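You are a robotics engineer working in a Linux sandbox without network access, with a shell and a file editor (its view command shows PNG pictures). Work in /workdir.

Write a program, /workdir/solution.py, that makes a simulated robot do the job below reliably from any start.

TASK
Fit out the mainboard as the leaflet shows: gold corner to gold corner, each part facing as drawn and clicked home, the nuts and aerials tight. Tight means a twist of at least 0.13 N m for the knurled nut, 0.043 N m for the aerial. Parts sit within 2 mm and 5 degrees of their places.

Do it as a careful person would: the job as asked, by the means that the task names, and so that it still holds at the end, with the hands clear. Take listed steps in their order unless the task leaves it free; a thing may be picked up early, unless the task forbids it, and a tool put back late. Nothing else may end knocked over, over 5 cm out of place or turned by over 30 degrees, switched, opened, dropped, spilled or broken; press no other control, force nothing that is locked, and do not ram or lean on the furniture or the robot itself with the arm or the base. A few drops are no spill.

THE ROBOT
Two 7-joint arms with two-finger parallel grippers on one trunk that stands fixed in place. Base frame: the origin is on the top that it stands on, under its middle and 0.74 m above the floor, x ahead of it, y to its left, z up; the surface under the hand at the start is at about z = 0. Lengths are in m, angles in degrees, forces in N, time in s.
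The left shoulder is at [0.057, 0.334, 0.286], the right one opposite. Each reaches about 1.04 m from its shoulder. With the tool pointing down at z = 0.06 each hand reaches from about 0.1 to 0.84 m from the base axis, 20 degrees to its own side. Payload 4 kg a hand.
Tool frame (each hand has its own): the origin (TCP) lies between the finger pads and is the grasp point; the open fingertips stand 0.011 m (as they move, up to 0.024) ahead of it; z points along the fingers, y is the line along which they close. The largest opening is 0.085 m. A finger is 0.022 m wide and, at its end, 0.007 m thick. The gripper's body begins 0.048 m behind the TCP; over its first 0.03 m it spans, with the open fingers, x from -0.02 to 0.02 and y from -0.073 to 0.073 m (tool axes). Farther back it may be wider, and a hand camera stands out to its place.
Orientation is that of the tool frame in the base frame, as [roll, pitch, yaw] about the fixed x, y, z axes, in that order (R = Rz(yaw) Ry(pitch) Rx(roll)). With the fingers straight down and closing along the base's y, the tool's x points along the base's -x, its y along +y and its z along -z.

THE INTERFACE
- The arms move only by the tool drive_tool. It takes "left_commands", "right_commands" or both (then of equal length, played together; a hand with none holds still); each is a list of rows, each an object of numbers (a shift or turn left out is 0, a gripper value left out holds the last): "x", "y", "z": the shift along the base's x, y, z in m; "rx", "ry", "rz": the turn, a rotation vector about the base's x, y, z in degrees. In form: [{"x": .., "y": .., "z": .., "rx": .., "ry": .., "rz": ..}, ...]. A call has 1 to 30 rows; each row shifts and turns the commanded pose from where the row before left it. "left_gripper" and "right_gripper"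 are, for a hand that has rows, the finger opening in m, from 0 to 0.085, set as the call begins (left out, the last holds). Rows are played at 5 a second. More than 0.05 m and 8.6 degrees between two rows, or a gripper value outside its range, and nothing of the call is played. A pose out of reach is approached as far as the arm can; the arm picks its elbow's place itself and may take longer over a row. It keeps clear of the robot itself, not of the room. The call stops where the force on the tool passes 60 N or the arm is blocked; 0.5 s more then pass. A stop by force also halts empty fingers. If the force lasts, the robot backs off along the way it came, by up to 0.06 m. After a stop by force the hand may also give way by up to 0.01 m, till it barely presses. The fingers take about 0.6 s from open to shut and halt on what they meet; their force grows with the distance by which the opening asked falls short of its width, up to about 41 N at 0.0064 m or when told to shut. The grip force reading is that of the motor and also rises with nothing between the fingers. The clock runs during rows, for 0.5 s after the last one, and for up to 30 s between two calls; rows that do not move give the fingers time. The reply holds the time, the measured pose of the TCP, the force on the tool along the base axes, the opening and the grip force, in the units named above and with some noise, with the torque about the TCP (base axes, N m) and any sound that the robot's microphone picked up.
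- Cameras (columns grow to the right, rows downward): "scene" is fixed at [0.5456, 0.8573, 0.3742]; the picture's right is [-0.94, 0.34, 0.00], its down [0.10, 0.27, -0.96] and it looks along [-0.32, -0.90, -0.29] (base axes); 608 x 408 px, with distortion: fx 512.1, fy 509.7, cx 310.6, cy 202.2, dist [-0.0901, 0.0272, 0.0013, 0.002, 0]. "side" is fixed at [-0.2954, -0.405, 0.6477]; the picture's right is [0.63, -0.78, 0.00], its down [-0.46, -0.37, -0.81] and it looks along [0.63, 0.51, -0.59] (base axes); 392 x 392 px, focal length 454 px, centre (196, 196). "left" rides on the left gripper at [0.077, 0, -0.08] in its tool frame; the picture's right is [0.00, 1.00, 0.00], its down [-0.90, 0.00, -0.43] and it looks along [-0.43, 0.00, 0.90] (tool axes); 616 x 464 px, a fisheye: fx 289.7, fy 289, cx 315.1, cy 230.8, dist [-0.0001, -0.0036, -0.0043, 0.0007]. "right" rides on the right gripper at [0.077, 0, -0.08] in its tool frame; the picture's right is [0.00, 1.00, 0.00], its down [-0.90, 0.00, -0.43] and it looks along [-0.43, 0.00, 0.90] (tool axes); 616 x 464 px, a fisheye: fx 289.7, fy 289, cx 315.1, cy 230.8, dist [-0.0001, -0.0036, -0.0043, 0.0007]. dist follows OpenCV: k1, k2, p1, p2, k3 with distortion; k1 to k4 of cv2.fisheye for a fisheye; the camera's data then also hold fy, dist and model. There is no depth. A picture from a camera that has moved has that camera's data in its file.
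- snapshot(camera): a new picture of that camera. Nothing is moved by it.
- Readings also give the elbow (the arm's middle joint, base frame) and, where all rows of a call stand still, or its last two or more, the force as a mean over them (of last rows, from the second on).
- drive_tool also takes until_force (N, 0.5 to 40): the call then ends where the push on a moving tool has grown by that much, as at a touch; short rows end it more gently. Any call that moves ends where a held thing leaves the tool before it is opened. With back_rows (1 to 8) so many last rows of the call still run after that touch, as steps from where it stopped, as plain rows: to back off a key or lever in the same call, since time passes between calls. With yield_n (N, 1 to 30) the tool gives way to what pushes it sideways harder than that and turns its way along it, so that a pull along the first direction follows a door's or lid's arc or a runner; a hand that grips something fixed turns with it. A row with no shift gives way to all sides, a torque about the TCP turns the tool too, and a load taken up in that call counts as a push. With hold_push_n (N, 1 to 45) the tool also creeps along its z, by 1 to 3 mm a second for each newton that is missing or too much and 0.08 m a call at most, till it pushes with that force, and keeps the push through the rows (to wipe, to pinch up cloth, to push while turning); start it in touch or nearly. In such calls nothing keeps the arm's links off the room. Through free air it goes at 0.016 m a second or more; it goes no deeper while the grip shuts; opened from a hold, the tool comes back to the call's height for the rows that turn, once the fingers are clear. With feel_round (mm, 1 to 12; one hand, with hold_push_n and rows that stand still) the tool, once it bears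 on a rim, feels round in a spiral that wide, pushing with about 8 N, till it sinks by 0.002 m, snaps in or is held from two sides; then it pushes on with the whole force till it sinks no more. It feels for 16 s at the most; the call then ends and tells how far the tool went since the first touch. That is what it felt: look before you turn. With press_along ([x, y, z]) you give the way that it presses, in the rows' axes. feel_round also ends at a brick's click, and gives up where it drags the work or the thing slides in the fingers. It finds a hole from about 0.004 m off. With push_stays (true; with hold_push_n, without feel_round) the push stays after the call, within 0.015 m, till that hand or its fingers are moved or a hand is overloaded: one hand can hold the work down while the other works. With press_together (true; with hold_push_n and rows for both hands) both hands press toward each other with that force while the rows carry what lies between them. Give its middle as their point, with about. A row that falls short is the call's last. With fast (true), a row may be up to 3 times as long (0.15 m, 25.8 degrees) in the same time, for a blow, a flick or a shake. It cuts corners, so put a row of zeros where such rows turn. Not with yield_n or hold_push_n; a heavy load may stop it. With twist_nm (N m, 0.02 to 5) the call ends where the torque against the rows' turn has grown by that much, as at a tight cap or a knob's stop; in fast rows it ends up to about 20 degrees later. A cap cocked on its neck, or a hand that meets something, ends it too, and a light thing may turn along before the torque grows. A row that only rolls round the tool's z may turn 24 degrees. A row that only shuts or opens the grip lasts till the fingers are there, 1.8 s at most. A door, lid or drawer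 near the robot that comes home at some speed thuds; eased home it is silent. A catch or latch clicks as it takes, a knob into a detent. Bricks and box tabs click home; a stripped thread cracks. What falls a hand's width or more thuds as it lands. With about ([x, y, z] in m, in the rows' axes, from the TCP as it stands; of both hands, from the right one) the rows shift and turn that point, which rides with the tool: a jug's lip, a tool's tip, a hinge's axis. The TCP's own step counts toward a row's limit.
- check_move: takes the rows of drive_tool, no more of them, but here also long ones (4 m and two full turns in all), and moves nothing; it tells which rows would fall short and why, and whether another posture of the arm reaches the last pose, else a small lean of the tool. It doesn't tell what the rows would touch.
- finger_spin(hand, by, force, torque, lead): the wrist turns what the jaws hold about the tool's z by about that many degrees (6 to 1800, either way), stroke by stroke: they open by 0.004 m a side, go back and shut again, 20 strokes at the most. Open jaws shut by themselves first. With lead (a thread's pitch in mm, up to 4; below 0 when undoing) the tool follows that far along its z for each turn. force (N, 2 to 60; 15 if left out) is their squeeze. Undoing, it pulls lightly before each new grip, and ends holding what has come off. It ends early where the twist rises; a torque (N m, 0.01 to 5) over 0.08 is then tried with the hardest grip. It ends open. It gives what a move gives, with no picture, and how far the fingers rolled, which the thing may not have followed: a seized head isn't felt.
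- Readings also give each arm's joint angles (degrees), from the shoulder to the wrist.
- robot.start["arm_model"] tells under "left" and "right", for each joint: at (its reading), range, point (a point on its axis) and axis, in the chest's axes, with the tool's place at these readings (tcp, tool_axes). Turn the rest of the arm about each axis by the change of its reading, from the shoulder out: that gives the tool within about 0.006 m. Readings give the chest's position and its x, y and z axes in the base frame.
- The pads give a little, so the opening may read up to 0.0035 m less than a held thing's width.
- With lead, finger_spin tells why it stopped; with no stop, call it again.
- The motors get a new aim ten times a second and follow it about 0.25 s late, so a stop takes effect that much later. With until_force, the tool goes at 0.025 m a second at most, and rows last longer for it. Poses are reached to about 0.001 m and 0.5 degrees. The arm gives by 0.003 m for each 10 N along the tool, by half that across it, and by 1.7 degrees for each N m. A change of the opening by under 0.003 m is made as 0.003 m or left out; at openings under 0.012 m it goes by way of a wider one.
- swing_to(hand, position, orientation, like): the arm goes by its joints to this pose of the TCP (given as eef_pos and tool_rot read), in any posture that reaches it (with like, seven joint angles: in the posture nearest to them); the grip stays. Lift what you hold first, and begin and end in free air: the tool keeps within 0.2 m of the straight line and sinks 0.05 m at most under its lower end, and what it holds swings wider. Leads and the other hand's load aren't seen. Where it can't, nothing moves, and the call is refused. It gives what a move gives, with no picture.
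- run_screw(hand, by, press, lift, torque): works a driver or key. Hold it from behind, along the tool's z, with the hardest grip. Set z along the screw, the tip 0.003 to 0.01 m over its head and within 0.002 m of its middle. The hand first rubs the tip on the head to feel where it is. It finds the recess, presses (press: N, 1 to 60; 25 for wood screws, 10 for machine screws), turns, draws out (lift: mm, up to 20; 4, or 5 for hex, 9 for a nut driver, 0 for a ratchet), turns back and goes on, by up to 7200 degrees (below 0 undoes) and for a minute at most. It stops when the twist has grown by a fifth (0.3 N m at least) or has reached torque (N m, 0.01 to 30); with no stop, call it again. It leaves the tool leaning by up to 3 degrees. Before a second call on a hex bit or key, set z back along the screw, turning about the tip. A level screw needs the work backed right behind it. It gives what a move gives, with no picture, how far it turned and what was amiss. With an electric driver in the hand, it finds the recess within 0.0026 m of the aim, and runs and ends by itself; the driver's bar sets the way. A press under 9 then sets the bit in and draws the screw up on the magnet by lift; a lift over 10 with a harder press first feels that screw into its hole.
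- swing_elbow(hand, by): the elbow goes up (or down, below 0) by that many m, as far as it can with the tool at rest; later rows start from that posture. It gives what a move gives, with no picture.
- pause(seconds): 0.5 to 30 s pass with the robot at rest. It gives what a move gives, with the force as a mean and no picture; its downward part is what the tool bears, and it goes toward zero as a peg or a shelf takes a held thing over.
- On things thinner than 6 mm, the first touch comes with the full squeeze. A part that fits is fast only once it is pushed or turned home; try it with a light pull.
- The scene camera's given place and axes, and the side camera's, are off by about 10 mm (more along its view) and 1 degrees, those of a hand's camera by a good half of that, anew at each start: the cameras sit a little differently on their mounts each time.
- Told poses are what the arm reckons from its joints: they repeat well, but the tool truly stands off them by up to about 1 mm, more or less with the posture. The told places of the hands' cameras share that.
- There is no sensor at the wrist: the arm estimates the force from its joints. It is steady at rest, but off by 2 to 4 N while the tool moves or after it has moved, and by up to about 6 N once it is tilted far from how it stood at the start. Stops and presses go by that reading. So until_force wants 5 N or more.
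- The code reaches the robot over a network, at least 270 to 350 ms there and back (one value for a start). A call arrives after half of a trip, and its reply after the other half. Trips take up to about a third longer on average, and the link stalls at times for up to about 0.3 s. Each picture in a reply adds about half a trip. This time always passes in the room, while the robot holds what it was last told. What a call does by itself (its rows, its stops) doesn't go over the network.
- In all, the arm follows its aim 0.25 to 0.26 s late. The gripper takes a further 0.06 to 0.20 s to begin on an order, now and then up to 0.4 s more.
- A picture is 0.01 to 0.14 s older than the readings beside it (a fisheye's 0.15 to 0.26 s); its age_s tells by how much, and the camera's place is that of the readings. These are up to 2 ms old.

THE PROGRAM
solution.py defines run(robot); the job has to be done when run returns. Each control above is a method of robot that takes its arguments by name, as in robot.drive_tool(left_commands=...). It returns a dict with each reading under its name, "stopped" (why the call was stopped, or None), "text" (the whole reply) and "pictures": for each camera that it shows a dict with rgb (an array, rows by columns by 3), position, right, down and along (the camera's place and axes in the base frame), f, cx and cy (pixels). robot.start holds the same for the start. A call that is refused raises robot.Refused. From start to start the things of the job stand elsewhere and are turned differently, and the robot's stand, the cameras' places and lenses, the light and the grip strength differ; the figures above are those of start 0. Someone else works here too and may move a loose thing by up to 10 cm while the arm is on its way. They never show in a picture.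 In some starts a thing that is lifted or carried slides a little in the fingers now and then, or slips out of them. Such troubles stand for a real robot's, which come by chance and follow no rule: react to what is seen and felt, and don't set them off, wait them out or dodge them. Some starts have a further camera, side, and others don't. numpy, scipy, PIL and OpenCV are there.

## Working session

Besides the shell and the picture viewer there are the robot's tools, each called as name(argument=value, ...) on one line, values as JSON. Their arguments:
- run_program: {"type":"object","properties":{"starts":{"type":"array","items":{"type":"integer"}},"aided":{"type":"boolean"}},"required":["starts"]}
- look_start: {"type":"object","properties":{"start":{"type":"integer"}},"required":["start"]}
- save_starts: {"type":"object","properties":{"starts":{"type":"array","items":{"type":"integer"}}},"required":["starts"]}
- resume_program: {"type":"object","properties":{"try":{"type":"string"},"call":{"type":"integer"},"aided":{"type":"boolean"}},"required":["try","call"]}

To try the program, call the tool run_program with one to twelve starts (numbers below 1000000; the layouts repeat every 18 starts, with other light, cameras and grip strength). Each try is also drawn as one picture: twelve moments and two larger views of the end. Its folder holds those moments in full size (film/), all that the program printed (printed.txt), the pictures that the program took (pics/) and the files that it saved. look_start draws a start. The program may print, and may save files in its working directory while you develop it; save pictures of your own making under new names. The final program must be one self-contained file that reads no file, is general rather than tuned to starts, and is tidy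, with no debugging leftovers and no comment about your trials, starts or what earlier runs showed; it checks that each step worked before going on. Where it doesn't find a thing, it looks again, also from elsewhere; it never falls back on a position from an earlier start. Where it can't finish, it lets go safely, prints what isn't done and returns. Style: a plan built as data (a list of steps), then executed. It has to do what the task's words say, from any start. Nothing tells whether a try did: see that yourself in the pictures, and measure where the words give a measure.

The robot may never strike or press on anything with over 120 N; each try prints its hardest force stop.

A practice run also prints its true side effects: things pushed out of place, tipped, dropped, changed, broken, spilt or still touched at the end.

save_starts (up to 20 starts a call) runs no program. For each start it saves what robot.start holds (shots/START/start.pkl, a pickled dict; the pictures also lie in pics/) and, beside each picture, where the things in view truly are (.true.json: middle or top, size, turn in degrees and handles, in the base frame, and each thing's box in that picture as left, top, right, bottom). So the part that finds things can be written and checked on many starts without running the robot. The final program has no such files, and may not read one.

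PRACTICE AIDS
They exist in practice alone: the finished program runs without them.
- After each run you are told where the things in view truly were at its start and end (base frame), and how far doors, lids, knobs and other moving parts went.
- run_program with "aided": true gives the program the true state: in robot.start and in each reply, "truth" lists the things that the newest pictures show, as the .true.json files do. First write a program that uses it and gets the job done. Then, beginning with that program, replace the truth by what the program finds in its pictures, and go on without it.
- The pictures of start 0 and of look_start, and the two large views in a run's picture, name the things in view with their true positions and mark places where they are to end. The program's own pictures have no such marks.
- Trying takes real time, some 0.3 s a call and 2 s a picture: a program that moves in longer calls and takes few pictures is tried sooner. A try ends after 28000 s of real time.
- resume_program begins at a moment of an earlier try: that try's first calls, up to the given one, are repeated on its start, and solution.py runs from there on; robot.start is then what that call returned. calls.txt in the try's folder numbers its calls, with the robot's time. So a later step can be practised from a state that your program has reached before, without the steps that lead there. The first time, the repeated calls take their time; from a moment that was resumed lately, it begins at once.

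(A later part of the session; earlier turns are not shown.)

View /workdir/runs/029_start5/film.png

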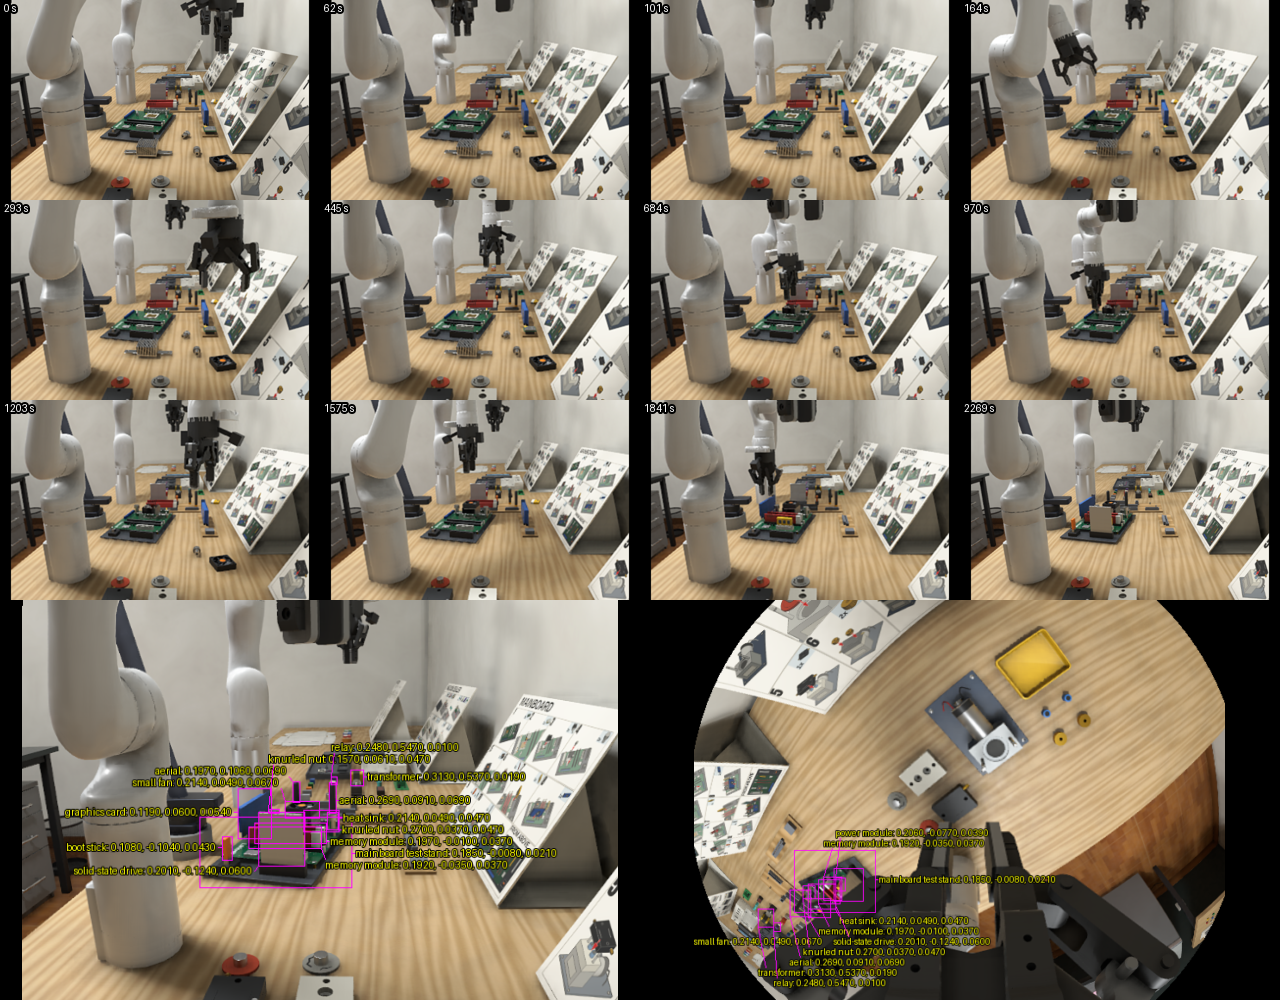

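```bash
cd /workdir && awk '/STEP Step\(kind=.knurled nut., seat=\(-62, 74/{f=1} f{print} /MEETING -0.1/{if(f)exit}' runs/029_start5/log.txt | cut -c1-230
```

```text
STEP Step(kind='knurled nut', seat=(-62, 74, 33), action='screw', amount=0.18)
PICK knurled nut 5.6 0.6 right 29 [ 0.37 -0.23  0.03] [ 0. -0. -1.] pass
    982 drive l n6  p[155.9  60.7 329.8] q[ -15   15 -101  104   16   80  104] Fz-1.5 w29.6 
    989 swing l n0  p[300.2 559.8 359.4] q[-14   2  32  95  -1  83   5] Fz-0.5 w29.6 
    994 swing r n0  p[ 367.  -234.6  329.7] q[-48  11 -75  99  11  79  59] Fz2.5 w22.8 
    996 drive r n1 {'right_gripper': 0.029} p[ 367.1 -234.7  329.8] q[-48  11 -75  99  11  79  59] Fz2.4 w28.9 
    998 drive r n7  p[ 366.8 -234.2   76.4] q[-17  34 -46 126  43  36  28] Fz2.7 w28.9 
  look 56 right
FIT hover knurled nut v56 s0.55 o0.33 c0.89 at [ 368. -224.   10.] err [ 0.1 -0.7  0.3] yaw 178 tilt 90/90
    1004 drive r n30  p[ 371.3 -236.    46.6] q[-39  87 -70  86  29  87 112] Fz3.0 w28.9 the right forearm leant on something, up to 25 N|stops so far: 1|stopped in row 16 (right hand): the arm was blocked; the commanded pose is n
    1005 drive r n30  p[ 367.2 -238.4   51.4] q[-38  87 -70  86  29  88 113] Fz2.7 w28.9 the right forearm leant on something, up to 66 N|hardest press of base, trunk or arm so far: 60 N|stops so far: 2|stopped in row 2 (right han
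    1006 drive r n30  p[ 363.2 -240.8   55.1] q[-38  87 -70  86  28  90 114] Fz2.4 w28.9 the right forearm leant on something, up to 58 N|hardest press of base, trunk or arm so far: 60 N|stops so far: 3|stopped in row 2 (right han
    1008 drive r n30  p[ 359.1 -244.4   58.5] q[-38  87 -70  86  28  91 114] Fz1.2 w28.9 the right forearm leant on something, up to 48 N|hardest press of base, trunk or arm so far: 60 N|stops so far: 4|stopped in row 2 (right han
    1009 drive r n30 {'until_force': 8} p[ 355.1 -247.3   61.8] q[-38  87 -70  86  28  92 115] Fz3.4 w28.9 the right forearm leant on something, up to 52 N|hardest press of base, trunk or arm so far: 60 N|stops so far: 5|stopped i
    1010 drive r n1 {'right_gripper': 0.029} p[ 355.  -247.4   61.9] q[-38  87 -70  86  28  92 115] Fz3.5 w28.9 the right forearm leant on something, up to 9 N|hardest press of base, trunk or arm so far: 60 N|stops so far: 5
    1011 drive r n5  p[ 361.  -256.8   72.1] q[-38  86 -71  84  27  95 116] Fz3.3 w28.9 the right forearm leant on something, up to 58 N|hardest press of base, trunk or arm so far: 60 N|stops so far: 6|stopped in row 3 (right hand
TROUBLE the fingers did not get it
    1013 drive r n1 {'right_gripper': 0.085} p[ 360.8 -256.6   71.8] q[-38  86 -71  84  27  95 116] Fz2.5 w85.1 the right forearm leant on something, up to 7 N|hardest press of base, trunk or arm so far: 60 N|stops so far: 6
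    1015 drive r n7  p[ 360.7 -255.8  329.7] q[-39  64 -84  77   5 111 104] Fz2.7 w85.1 hardest press of base, trunk or arm so far: 60 N|stops so far: 6
    1020 swing r n0  p[170.1  -8.9 330.2] q[ 57   5 -15  98   1  78 108] Fz2.4 w85.1 hardest press of base, trunk or arm so far: 60 N|stops so far: 6
    1022 drive r n5  p[168.9  -9.1 220.6] q[ 57  11 -16 112   4  58 105] Fz3.6 w85.1 hardest press of base, trunk or arm so far: 60 N|stops so far: 6
  look 57 right
    1026 drive r n4  p[169.4  -8.7 330.4] q[ 56   5 -17  97   2  78 107] Fz0.8 w85.1 hardest press of base, trunk or arm so far: 60 N|stops so far: 6
    1037 swing r n0  p[197.5 -16.4 329.9] q[ 85   4  21  98  -2  78 -94] Fz2.6 w85.1 hardest press of base, trunk or arm so far: 60 N|stops so far: 6
    1039 drive r n5  p[197.7 -16.2 220.6] q[ 88  11  26 113  -5  58 -90] Fz0.7 w85.1 hardest press of base, trunk or arm so far: 60 N|stops so far: 6
  look 58 right
BOARD v57 s0.65 [-0.3   0.48  0.38 -0.06 -0.04  0.26]
    1044 swing r n0  p[ 367.9 -239.1  210.2] q[ 50  10  40 118  -8  55 -97] Fz3.0 w85.1 hardest press of base, trunk or arm so far: 60 N|stops so far: 6
    1046 drive r n3  p[ 368.  -238.8  210.1] q[ 50  10  39 118  -8  55 -97] Fz2.9 w85.1 hardest press of base, trunk or arm so far: 60 N|stops so far: 6
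  look 59 right
    1055 swing r n0  p[ 380.9 -216.4  209.7] q[ 48  12  34 114  -8  56  21] Fz2.9 w85.1 hardest press of base, trunk or arm so far: 60 N|stops so far: 6
    1056 drive r n3  p[ 380.9 -216.4  210.9] q[ 48  12  34 114  -8  56  20] Fz3.0 w85.1 hardest press of base, trunk or arm so far: 60 N|stops so far: 6
  look 60 right
    1060 drive r n4  p[ 381.2 -216.4  329.7] q[49  4 33 98 -2 78 14] Fz2.1 w85.1 hardest press of base, trunk or arm so far: 60 N|stops so far: 6
    1067 swing r n0  p[ 355.1 -216.2  330.1] q[ -2   2 -23 100   1  78 128] Fz2.1 w85.1 hardest press of base, trunk or arm so far: 60 N|stops so far: 6
    1069 drive r n5  p[ 355.1 -216.4  210. ] q[  0   9 -24 117   5  54 123] Fz2.4 w85.1 hardest press of base, trunk or arm so far: 60 N|stops so far: 6
  look 61 right
    1085 swing r n0  p[ 380.2 -230.9  210.3] q[-16  14 -39 113  11  56 -59] Fz3.3 w85.1 hardest press of base, trunk or arm so far: 60 N|stops so far: 6
    1088 drive r n5  p[ 379.2 -231.5  105. ] q[ -7  26 -31 123  22  37 -70] Fz2.6 w85.1 hardest press of base, trunk or arm so far: 60 N|stops so far: 6
  look 62 right
    1091 drive r n4  p[ 379.2 -231.7  209.7] q[-16  14 -40 114  11  56 -59] Fz1.4 w85.1 hardest press of base, trunk or arm so far: 60 N|stops so far: 6
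    1097 swing r n0  p[ 367.2 -209.   209.5] q[-21  17 -52 114  16  57  51] Fz3.3 w85.1 hardest press of base, trunk or arm so far: 60 N|stops so far: 6
    1100 drive r n5  p[ 366.5 -208.9  105.8] q[-10  28 -41 123  30  39  38] Fz3.7 w85.1 hardest press of base, trunk or arm so far: 60 N|stops so far: 6
  look 63 right
FIND knurled nut v[62, 63] guess 0.57 close 0.54 o0.32 c0.83 at [ 367. -223.   10.] err [-0.8 -0.5  0.5] yaw 108 tilt 87/90
PICK knurled nut 5.5 0.6 right 29 [ 0.37 -0.23  0.03] [ 0. -0. -1.] pass
    1111 drive r n4  p[ 367.  -208.4  209.9] q[-20  17 -52 114  16  57  51] Fz2.9 w85.1 hardest press of base, trunk or arm so far: 60 N|stops so far: 6
    1112 swing r n0  p[ 366.9 -234.8  209.8] q[-37  23 -70 115  25  60  44] Fz2.7 w85.1 hardest press of base, trunk or arm so far: 60 N|stops so far: 6
    1114 drive r n1 {'right_gripper': 0.029} p[ 366.9 -234.6  209.8] q[-37  23 -70 115  25  60  44] Fz2.6 w29.6 hardest press of base, trunk or arm so far: 60 N|stops so far: 6
    1116 drive r n5  p[ 367.  -234.4   76.7] q[-19  36 -50 126  46  38  24] Fz2.3 w29.6 hardest press of base, trunk or arm so far: 60 N|stops so far: 6
  look 64 right
FIT hover knurled nut v64 s0.52 o0.30 c0.88 at [ 368. -224.   11.] err [-0.1 -0.7  0.5] yaw 178 tilt 90/90
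    1122 drive r n30  p[ 358.2 -231.9   55.1] q[ -1  68 -35  80  20  95  22] Fz1.9 w29.6 the right forearm leant on something, up to 37 N|hardest press of base, trunk or arm so far: 60 N|stops so far: 7|stopped in row 12 (right ha
    1123 drive r n25  p[ 359.7 -232.2   56.9] q[ -1  69 -34  78  19  98  22] Fz3.4 w29.6 the right forearm leant on something, up to 44 N|hardest press of base, trunk or arm so far: 60 N|stops so far: 8|stopped in row 2 (right han
    1124 drive r n25  p[ 356.8 -232.1   61.8] q[ -1  69 -34  77  19  99  22] Fz1.2 w29.6 the right forearm leant on something, up to 51 N|hardest press of base, trunk or arm so far: 60 N|stops so far: 9|stopped in row 2 (right han
    1125 drive r n25  p[ 353.9 -231.7   67. ] q[ -1  69 -34  77  18 100  22] Fz3.0 w29.6 the right forearm leant on something, up to 60 N|hardest press of base, trunk or arm so far: 60 N|stops so far: 10|stopped in row 2 (right ha
    1126 drive r n24 {'until_force': 8} p[ 351.5 -230.9   71.4] q[ -1  69 -34  77  17 100  22] Fz2.2 w29.6 the right forearm leant on something, up to 53 N|hardest press of base, trunk or arm so far: 60 N|stops so far: 11|stopped 
    1127 drive r n1 {'right_gripper': 0.0296} p[ 351.5 -230.8   71.5] q[ -1  69 -34  77  17 100  22] Fz2.1 w29.6 the right forearm leant on something, up to 7 N|hardest press of base, trunk or arm so far: 60 N|stops so far: 11
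    1129 drive r n5  p[ 352.9 -230.6   78.1] q[  0  69 -34  77  17 102  22] Fz2.5 w29.6 the right forearm leant on something, up to 64 N|hardest press of base, trunk or arm so far: 62 N|stops so far: 12|stopped in row 3 (right han
TROUBLE the fingers did not get it
    1131 drive r n1 {'right_gripper': 0.085} p[ 352.3 -230.8   77.6] q[  0  69 -34  77  17 102  22] Fz1.7 w85.1 the right forearm leant on something, up to 6 N|hardest press of base, trunk or arm so far: 62 N|stops so far: 12
    1134 drive r n7  p[ 352.1 -231.   249.8] q[ 11  48 -11  75   1 117  38] Fz1.7 w85.1 right hand out of reach, approached as far as the arm can: row 5 (row 5: joint 6 at its end (1 is at the shoulder); short by 0.038 m and 0.0 d
    1138 swing r n0  p[169.8  -8.6 329.8] q[ 56   5 -16  97   2  78 107] Fz1.7 w85.1 hardest press of base, trunk or arm so far: 62 N|stops so far: 12
    1141 drive r n5  p[170.3  -8.9 221.8] q[ 56  11 -17 112   4  58 105] Fz2.8 w85.1 hardest press of base, trunk or arm so far: 62 N|stops so far: 12
  look 65 right
    1144 drive r n4  p[170.5  -9.  330.2] q[ 54   5 -18  97   2  78 107] Fz2.4 w85.1 hardest press of base, trunk or arm so far: 62 N|stops so far: 12
    1155 swing r n0  p[198.2 -16.2 329.9] q[ 92   4  28  98  -2  78 -93] Fz2.7 w85.1 hardest press of base, trunk or arm so far: 62 N|stops so far: 12
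    1158 drive r n5  p[198.7 -16.  221.1] q[ 88  11  26 112  -6  58 -90] Fz2.8 w85.1 hardest press of base, trunk or arm so far: 62 N|stops so far: 12
  look 66 right
BOARD v65 s0.65 [-0.16 -0.03 -0.16 -0.01  0.    0.02]
    1162 swing r n0  p[ 367.9 -239.1  209.8] q[ 50  10  39 118  -8  55 -96] Fz4.0 w85.1 hardest press of base, trunk or arm so far: 62 N|stops so far: 12
    1164 drive r n3  p[ 368.2 -238.2  210.1] q[ 50  10  39 117  -7  55 -98] Fz2.6 w85.1 hardest press of base, trunk or arm so far: 62 N|stops so far: 12
  look 67 right
    1173 swing r n0  p[ 380.9 -216.1  209.7] q[ 48  12  34 115  -8  56  20] Fz2.0 w85.1 hardest press of base, trunk or arm so far: 62 N|stops so far: 12
    1175 drive r n3  p[ 381.  -216.2  210.7] q[ 47  12  34 114  -8  56  21] Fz2.5 w85.1 hardest press of base, trunk or arm so far: 62 N|stops so far: 12
  look 68 right
    1178 drive r n4  p[ 380.9 -216.6  329.8] q[49  4 33 98 -3 78 14] Fz1.0 w85.1 hardest press of base, trunk or arm so far: 62 N|stops so far: 12
    1185 swing r n0  p[ 355.6 -216.6  330.1] q[ -7   2 -28 100   1  78 128] Fz1.4 w85.1 hardest press of base, trunk or arm so far: 62 N|stops so far: 12
    1187 drive r n5  p[ 353.8 -215.9  210.2] q[ -4  10 -29 117   6  55 122] Fz3.1 w85.1 hardest press of base, trunk or arm so far: 62 N|stops so far: 12
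  look 69 right
    1203 swing r n0  p[ 379.6 -231.4  210.1] q[-16  14 -39 113  11  56 -59] Fz3.0 w85.1 hardest press of base, trunk or arm so far: 62 N|stops so far: 12
    1205 drive r n5  p[ 379.7 -230.1  105.1] q[ -8  26 -32 123  23  37 -70] Fz1.9 w85.1 hardest press of base, trunk or arm so far: 62 N|stops so far: 12
  look 70 right
    1208 drive r n4  p[ 379.4 -230.2  209.6] q[-15  14 -39 113  10  56 -59] Fz2.0 w85.1 hardest press of base, trunk or arm so far: 62 N|stops so far: 12
    1215 swing r n0  p[ 367.1 -208.4  209.7] q[-22  17 -54 114  17  57  50] Fz3.0 w85.1 hardest press of base, trunk or arm so far: 62 N|stops so far: 12
    1217 drive r n5  p[ 365.9 -208.6  105.5] q[-10  28 -42 124  31  39  37] Fz2.6 w85.1 hardest press of base, trunk or arm so far: 62 N|stops so far: 12
  look 71 right
FIND knurled nut v[70, 71] guess 0.56 close 0.54 o0.32 c0.82 at [ 367. -224.   10.] err [-0.6 -0.6  0.3] yaw -88 tilt 90/90
PICK knurled nut 5.6 0.6 right 29 [ 0.37 -0.23  0.03] [ 0.  0. -1.] pass
    1227 drive r n4  p[ 367.1 -208.5  209.8] q[-21  17 -53 114  16  57  51] Fz1.3 w85.1 hardest press of base, trunk or arm so far: 62 N|stops so far: 12
    1229 swing r n0  p[ 367.  -234.3  209.9] q[-38  23 -72 115  26  60  43] Fz2.2 w85.1 hardest press of base, trunk or arm so far: 62 N|stops so far: 12
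    1231 drive r n1 {'right_gripper': 0.029} p[ 366.9 -234.2  209.9] q[-38  23 -72 115  26  60  43] Fz2.0 w29.6 hardest press of base, trunk or arm so far: 62 N|stops so far: 12
    1233 drive r n5  p[ 366.9 -235.2   76.7] q[-19  36 -50 126  46  39  25] Fz1.4 w29.6 hardest press of base, trunk or arm so far: 62 N|stops so far: 12
  look 72 right
FIT hover knurled nut v72 s0.52 o0.30 c0.89 at [ 368. -224.   10.] err [-0.3 -0.8  0.3] yaw -8 tilt 90/90
    1236 drive r n2  p[ 367.2 -233.8   58.2] q[-16  38 -47 128  50  36  20] Fz2.3 w29.6 hardest press of base, trunk or arm so far: 62 N|stops so far: 12
    1237 drive r n2  p[ 367.5 -235.4   58.2] q[-17  38 -47 128  50  35  20] Fz2.0 w29.6 hardest press of base, trunk or arm so far: 62 N|stops so far: 12
    1238 drive r n2  p[ 367.4 -235.4   58.1] q[-17  38 -47 128  50  35  20] Fz2.0 w29.6 hardest press of base, trunk or arm so far: 62 N|stops so far: 12
    1240 drive r n2  p[ 367.4 -234.1   59.3] q[-16  38 -47 127  50  36  20] Fz1.0 w29.6 hardest press of base, trunk or arm so far: 62 N|stops so far: 12
    1242 drive r n3 {'until_force': 8} p[ 366.5 -234.6   26.1] q[-12  41 -40 129  58  30  13] Fz3.6 w29.6 hardest press of base, trunk or arm so far: 62 N|stops so far: 12
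    1243 drive r n2  p[ 367.8 -235.4   26.5] q[-12  41 -40 129  58  30  13] Fz3.1 w29.6 hardest press of base, trunk or arm so far: 62 N|stops so far: 12
    1244 drive r n2  p[ 368.  -234.4   26.5] q[-12  41 -40 129  58  30  13] Fz2.8 w29.6 hardest press of base, trunk or arm so far: 62 N|stops so far: 12
    1246 drive r n2  p[ 366.8 -234.6   26.3] q[-11  41 -40 129  58  30  13] Fz1.9 w29.6 hardest press of base, trunk or arm so far: 62 N|stops so far: 12
    1247 drive r n2  p[ 366.8 -234.9   27.2] q[-12  41 -40 128  57  31  14] Fz2.3 w29.6 hardest press of base, trunk or arm so far: 62 N|stops so far: 12
    1248 drive r n1 {'right_gripper': 0.0} p[ 366.7 -235.    27. ] q[-11  41 -40 128  57  31  14] Fz2.2 w12.9 hardest press of base, trunk or arm so far: 62 N|stops so far: 12
    1250 drive r n6  p[ 366.8 -235.2   57.3] q[-16  38 -46 127  50  36  20] Fz2.0 w12.9 hardest press of base, trunk or arm so far: 62 N|stops so far: 12
MEETING -0.1 [ 0.   -0.7  -0.71] [ 0.    0.7  -0.71]
```

```bash
cd /workdir && awk '/^PICK processor/{f=1} f{print}' runs/029_start9/log.txt | cut -c1-250 | head -150
```

```text
PICK processor 1.6 0.7 right 51 [ 0.47 -0.03  0.04] [-0.  0. -1.] fit
    608 drive r n4  p[ 295.5 -182.   209.3] q[-22   9 -60 121  10  55 106] Fz-1.4 w85.3 
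    613 swing r n0  p[467.3 -28.6 209.3] q[ 16  36 -34  81  21  70  37] Fz-1.1 w85.3 
    614 drive r n1 {'right_gripper': 0.051000000000000004} p[467.3 -28.8 209.6] q[ 16  36 -34  81  21  69  37] Fz-1.1 w51.2 
    616 drive r n5  p[467.8 -29.5  94.7] q[ 18  44 -30  90  26  53  33] Fz0.7 w51.2 
  look 42 right
FIT hover processor v42 s0.68 o0.58 c0.81 at [468. -31.  22.] err [-0.2  0.4  0.6] yaw -0 tilt 0/0
    620 drive r n2  p[467.4 -30.2  76.5] q[ 19  45 -29  91  26  51  32] Fz0.9 w51.2 
    621 drive r n2  p[467.4 -30.2  76.7] q[ 19  45 -29  91  26  51  32] Fz1.0 w51.2 
    622 drive r n2  p[467.7 -31.   76.6] q[ 19  45 -29  92  27  50  31] Fz0.3 w51.2 
    623 drive r n2  p[467.8 -31.   76.4] q[ 19  45 -29  91  26  51  32] Fz-0.6 w51.2 
    626 drive r n3 {'until_force': 8} p[468.1 -30.5  44.1] q[ 20  48 -28  92  28  46  31] Fz1.0 w51.2 
    627 drive r n2  p[468.  -30.5  45.1] q[ 20  48 -28  92  28  46  31] Fz1.3 w51.2 
    628 drive r n2  p[468.  -30.6  43.8] q[ 20  48 -27  92  28  46  31] Fz0.9 w51.2 
    629 drive r n2  p[468.1 -30.4  45. ] q[ 20  48 -28  92  28  46  31] Fz-0.1 w51.2 
    630 drive r n2  p[467.4 -31.   44. ] q[ 20  48 -28  93  28  46  31] Fz0.5 w51.2 
    632 drive r n1 {'right_gripper': 0.032} p[467.  -30.2  44.5] q[ 20  48 -28  93  28  46  31] Fz1.8 w32.5 stopped in row 1 (right hand): the held thing left the tool; the commanded pose is now the measured one
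    634 drive r n6  p[467.2 -30.1  75.2] q[ 19  45 -29  92  27  50  32] Fz-1.2 w32.5 
    639 drive r n20  p[314.  -25.1  89.5] q[ 44  30  -9 113   7  37 -74] Fz0.8 w32.5 
  look 43 right
FIT held 0.21 [0.21 0.16 0.15 0.16 0.15 0.14 0.14] d[ 0.15 -0.06  0.68  0.    0.14 -0.02] processor v43 s0.21 o0.13 c0.33 at [315. -25.  67.] err [-148.2    5.8   45.9] yaw -107 tilt 0/0
TROUBLE it is not to be seen in the fingers as it should be
    646 drive r n20  p[469.  -28.7  94.3] q[ 19  44 -29  90  25  53  33] Fz1.9 w32.5 
  look 44 right
FIT held 0.16 [0.09 0.06 0.07 0.13 0.16 0.16 0.07] d[ 0.01 -0.07 14.33  0.05 -0.01 -0.07] processor v44 s0.19 o0.12 c0.31 at [469. -29.  57.] err [ 5.5  2.2 36.2] yaw 0 tilt 0/0
    650 drive r n2  p[467.3 -29.3  73.9] q[ 19  45 -29  92  26  50  33] Fz-0.6 w32.5 
    654 drive r n18 {'until_force': 5} p[465.1 -29.1  39.8] q[ 20  48 -27  93  28  46  31] Fz2.7 w33.3 
    655 drive r n1 {'right_gripper': 0.045000000000000005} p[467.5 -29.3  39.9] q[ 20  48 -26  93  28  45  31] Fz-0.2 w45.2 
    657 drive r n5  p[467.3 -29.1  90.2] q[ 19  44 -29  91  25  52  33] Fz-0.7 w45.2 
    659 drive r n1 {'right_gripper': 0.085} p[467.2 -29.2  89.8] q[ 19  44 -29  91  25  52  33] Fz-0.7 w85.3 
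    660 drive r n4  p[467.3 -29.9 210.9] q[ 17  35 -33  82  20  69  38] Fz-2.2 w85.3 
    668 swing r n0  p[273.    1.3 221. ] q[ 46  18 -15 103   5  60 -92] Fz-0.6 w85.3 
    670 drive r n3  p[273.    1.3 221. ] q[ 46  18 -15 103   5  60 -92] Fz-0.9 w85.3 
  look 45 right
    682 swing r n0  p[244.7   8.5 220.9] q[ 29  21 -43 104  16  61 102] Fz-1.3 w85.3 
    684 drive r n3  p[245.2   8.8 220.9] q[ 29  21 -43 104  17  62 102] Fz0.1 w85.3 
  look 46 right
BOARD v45 s0.67 [-0.14  0.32 -0.13  0.04 -0.    0.04]
PICK processor 1.7 0.8 right 51 [ 0.47 -0.03  0.04] [-0. -0. -1.] fit
    691 swing r n0  p[465.4 -28.4 210.1] q[ 17  36 -34  82  20  69  37] Fz-0.1 w85.3 
    693 drive r n1 {'right_gripper': 0.051000000000000004} p[465.3 -28.7 210.4] q[ 17  36 -34  82  20  69  37] Fz1.0 w51.2 
    695 drive r n5  p[465.2 -28.8  90.1] q[ 19  44 -30  91  26  52  33] Fz1.2 w51.2 
  look 47 right
FIT hover processor v47 s0.18 o0.11 c0.29 at [464. -28.  17.] err [23.9  3.2  4.4] yaw -0 tilt 0/31
TROUBLE it is no longer where it was
    698 drive r n1 {'right_gripper': 0.085} p[464.9 -28.5  89.5] q[ 19  44 -30  91  26  52  33] Fz1.7 w85.3 
    700 drive r n4  p[464.3 -28.5 211. ] q[ 16  36 -35  82  21  69  37] Fz-0.6 w85.3 
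    707 swing r n0  p[273.2   1.1 221.1] q[ 46  18 -15 103   5  60 -92] Fz0.1 w85.3 
    709 drive r n3  p[273.2   1.  221.1] q[ 45  18 -15 103   5  59 -92] Fz0.1 w85.3 
  look 48 right
    722 swing r n0  p[244.8   8.  221.3] q[ 29  21 -43 104  16  62 102] Fz-0.9 w85.3 
    724 drive r n3  p[245.7   8.8 220.4] q[ 29  22 -43 104  16  61 102] Fz-0.1 w85.3 
  look 49 right
BOARD v48 s0.67 [-0.06 -0.11  0.25  0.02  0.01  0.  ]
    728 swing r n0  p[452.3 -21.3 209.2] q[ 28  32 -17  83   9  66 104] Fz-0.1 w85.3 
    730 drive r n3  p[452.4 -21.1 211.1] q[ 28  32 -16  83  10  67 104] Fz-0.2 w85.3 
  look 50 right
    742 swing r n0  p[478.1 -36.2 249.7] q[ 26  31 -14  77   7  73 -71] Fz-1.3 w85.3 
    744 drive r n3  p[477.9 -36.2 250.6] q[ 27  31 -14  76   8  74 -71] Fz-0.9 w85.3 
  look 51 right
    747 drive r n3  p[477.8 -36.4 329.9] q[ 28  29 -14  65   7  87 -70] Fz0.4 w85.3 
    752 swing r n0  p[ 299.3 -560.   360.1] q[-15   2  30  95  -1  84   6] Fz-0.5 w85.3 
    756 swing l n0  p[434.8 -80.6 329.7] q[ 37  37 -24  52  15  93  64] Fz-0.4 w85.3 
    758 drive l n5  p[435.3 -81.1 210.1] q[ 35  40 -24  70  16  73  61] Fz-1.5 w85.3 
  look 52 left
    765 swing l n0  p[424.1 -30.6 210.7] q[ 22  38 -40  80  25  71 116] Fz-0.6 w85.3 
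    767 drive l n5  p[423.9 -30.7 107.5] q[ 24  45 -36  88  30  57 111] Fz0.2 w85.3 
  look 53 left
    770 drive l n4  p[424.5 -30.9 210.1] q[ 22  38 -40  80  25  71 115] Fz-0.2 w85.3 
    777 swing l n0  p[446.7 -43.  209.6] q[ 24  41 -39  74  25  74  -3] Fz-0.4 w85.3 
    780 drive l n5  p[446.9 -44.8 108.8] q[ 25  47 -35  82  29  59  -6] Fz1.2 w85.3 
  look 54 left
FIND processor v[53, 54] guess 0.57 close 0.47 o0.41 c0.60 at [439. -29.  14.] err [-1.1  2.1  0.8] yaw 90 tilt 32/31
PICK processor 1.3 0.5 right 51 [ 0.43 -0.03  0.03] [ 0.53  0.05 -0.85] fit
    784 drive l n6  p[446.3 -44.5 330.7] q[ 26  37 -39  58  22  92   2] Fz0.7 w85.3 
    789 swing l n0  p[299.7 559.8 359.9] q[-13   2  33  95  -1  83   6] Fz-1.3 w85.3 
    795 swing r n0  p[427. -30. 330.] q[ -4  32 -89 102  66  79  82] Fz-0.8 w85.3 
    797 drive r n1 {'right_gripper': 0.051000000000000004} p[427.  -30.3 330.1] q[ -4  32 -89 102  66  79  82] Fz-0.8 w51.2 
    799 drive r n7  p[400.5 -32.9  74.9] q[ 17  54 -62 126  99  70  39] Fz0.7 w51.2 
  look 55 right
FIT hover processor v55 s0.56 o0.50 c0.64 at [438. -31.  13.] err [-1.6 -0.  -0.4] yaw 90 tilt 32/31
    802 drive r n2  p[409.4 -33.6  59.1] q[ 17  56 -60 126 103  69  38] Fz-0.4 w51.2 
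    805 drive r n3 {'until_force': 8} p[426.3 -32.   32. ] q[ 16  60 -57 125 108  68  37] Fz1.0 w51.2 
    806 drive r n2  p[426.3 -31.9  32.2] q[ 16  60 -57 124 107  68  39] Fz1.1 w51.2 
    807 drive r n2  p[426.3 -32.9  31.7] q[ 17  60 -57 125 107  68  37] Fz0.3 w51.2 
    808 drive r n2  p[427.  -31.4  31.9] q[ 17  60 -57 124 107  68  38] Fz-0.2 w51.2 
    810 drive r n2  p[426.4 -32.8  31.9] q[ 16  60 -57 125 108  68  38] Fz-0.7 w51.2 
    812 drive r n1 {'right_gripper': 0.032} p[425.6 -32.6  32.9] q[ 16  60 -57 125 108  69  37] Fz0.4 w31.5 
    813 drive r n1 {'right_gripper': 0.051000000000000004} p[426.5 -33.   31.6] q[ 16  60 -57 125 108  68  37] Fz-0.6 w51.5 
    815 drive r n5  p[399.2 -35.2  74.6] q[ 17  54 -62 127 100  69  38] Fz-2.6 w51.5 
TROUBLE the fingers did not get it
    816 drive r n1 {'right_gripper': 0.085} p[399.2 -35.2  74.2] q[ 17  54 -62 127 100  69  38] Fz-2.6 w85.3 
    819 drive r n7  p[399.8 -35.5 329.8] q[ -6  29 -91 105  63  78  81] Fz0.0 w85.3 
    828 swing r n0  p[273.5   0.9 329.7] q[ 55  12  -2  89   1  79 -88] Fz-0.8 w85.3 
    830 drive r n5  p[272.3   1.3 220.8] q[ 55  17  -3 103   1  60 -88] Fz-0.4 w85.3 
  look 56 right
    843 swing r n0  p[245.4   8.7 220.9] q[ 30  21 -42 104  16  61 102] Fz-0.7 w85.3 
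    845 drive r n3  p[244.4   8.3 221.9] q[ 30  21 -42 104  16  61 102] Fz-0.4 w85.3 
  look 57 right
BOARD v56 s0.67 [0.18 0.07 0.17 0.06 0.   0.  ]
    858 swing r n0  p[445.4 -43.9 209.6] q[  28   29  -13   88    7   64 -102] Fz-0.7 w85.3 
    860 drive r n3  p[446.2 -44.  210.6] q[  28   29  -13   88    7   64 -103] Fz-0.3 w85.3 
  look 58 right
    869 swing r n0  p[446.1 -18.4 209.6] q[ 28  31 -17  84   9  66  13] Fz-1.5 w85.3 
    871 drive r n3  p[445.5 -17.1 210.7] q[ 28  31 -17  84   9  66  13] Fz-0.7 w85.3 
  look 59 right
    879 swing r n0  p[423.7 -31.1 210.6] q[ 13  33 -43  89  24  67 120] Fz-1.3 w85.3 
    881 drive r n3  p[423.5 -31.  209.2] q[ 13  34 -42  89  24  67 120] Fz-0.2 w85.3 
  look 60 right
    890 swing r n0  p[444.7 -10.4 210.1] q[ 19  35 -35  83  20  69   4] Fz-1.5 w85.3 
    893 drive r n5  p[444.6 -10.5 106.2] q[ 20  43 -32  91  26  54  -1] Fz-1.0 w85.3 
  look 61 right
    896 drive r n4  p[445.2 -10.9 209.8] q[ 19  35 -35  83  20  68   4] Fz-1.0 w85.3 
    902 swing r n0  p[445.  -36.9 210.3] q[  34   29   -5   87    3   65 -100] Fz-0.8 w85.3 
    905 drive r n5  p[445.  -36.  106.4] q[  35   36   -4   96    3   48 -100] Fz-0.4 w85.3 
  look 62 right
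FIND processor v[61, 62] guess 0.44 close 0.51 o0.34 c0.79 at [437. -23.  11.] err [-0.9 -0.3 -1.2] yaw 0 tilt 32/29
TROUBLE no hand can take it
    909 drive r n4  p[444.5 -36.5 210.3] q[ 35  28  -4  88   2  64 -99] Fz-1.9 w85.3 
    911 swing r n0  p[272.2   1.2 221.7] q[ 45  18 -16 103   6  60 -93] Fz-1.5 w85.3 
    913 drive r n3  p[273.7   1.7 221.5] q[ 45  18 -16 103   5  60 -93] Fz-0.6 w85.3 
  look 63 right
    925 swing r n0  p[245.3   8.5 220.9] q[ 29  22 -44 104  17  62 102] Fz-0.1 w85.3 
    927 drive r n3  p[244.4   8.1 221.9] q[ 29  21 -44 104  17  62 102] Fz-1.0 w85.3 
  look 64 right
BOARD v63 s0.67 [-0.04 -0.26 -0.36  0.   -0.   -0.  ]
    941 swing r n0  p[444.1 -36.2 209.9] q[  29   29  -13   87    7   65 -103] Fz-1.5 w85.3 
    942 drive r n3  p[445.5 -36.6 209.8] q[  29   29  -12   87    7   65 -103] Fz-2.0 w85.3 
  look 65 right
    951 swing r n0  p[444.6 -10.5 209.7] q[ 29  32 -17  83  10  66  13] Fz0.4 w85.3 
    953 drive r n3  p[445.   -9.7 209.8] q[ 29  32 -17  83   9  66  13] Fz-0.2 w85.3 
  look 66 right
    961 swing r n0  p[422.6 -23.6 210.1] q[ 14  34 -43  88  24  68 118] Fz-0.9 w85.3 
    963 drive r n3  p[422. -23. 210.] q[ 13  34 -43  88  24  67 119] Fz-0.3 w85.3 
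  look 67 right
    973 swing r n0  p[444.4 -10.5 209.5] q[ 19  35 -35  83  21  69   3] Fz0.1 w85.3 
    975 drive r n5  p[444.8 -10.7 106.7] q[ 21  42 -31  91  25  54   0] Fz-0.6 w85.3 
  look 68 right
    979 drive r n4  p[444.6 -10.6 210.4] q[ 18  35 -36  83  21  69   3] Fz-0.5 w85.3 
    985 swing r n0  p[444.9 -36.3 209.9] q[ 34  29  -4  87   2  65 -99] Fz-0.9 w85.3 
    987 drive r n5  p[444.8 -36.2 107. ] q[  34   36   -5   96    4   48 -101] Fz2.3 w85.3 
  look 69 right
FIND processor v[68, 69] guess 0.50 close 0.51 o0.33 c0.78 at [437. -23.  11.] err [-0.7 -0.3 -0.8] yaw 0 tilt 32/29
TROUBLE no hand can take it
    991 drive r n4  p[444.8 -36.9 210.3] q[  34   28   -5   87    2   64 -100] Fz-0.9 w85.3 
    993 swing r n0  p[272.3   1.  222.1] q[ 46  18 -15 103   5  60 -92] Fz-2.3 w85.3 
    995 drive r n3  p[273.    1.4 219.9] q[ 46  18 -15 103   5  60 -92] Fz-2.5 w85.3 
  look 70 right
    1008 swing r n0  p[245.2   8.5 220.8] q[ 29  22 -43 104  16  62 102] Fz-0.4 w85.3 
    1009 drive r n3  p[244.6   9.4 221.8] q[ 29  22 -43 103  16  62 102] Fz-0.1 w85.3 
```

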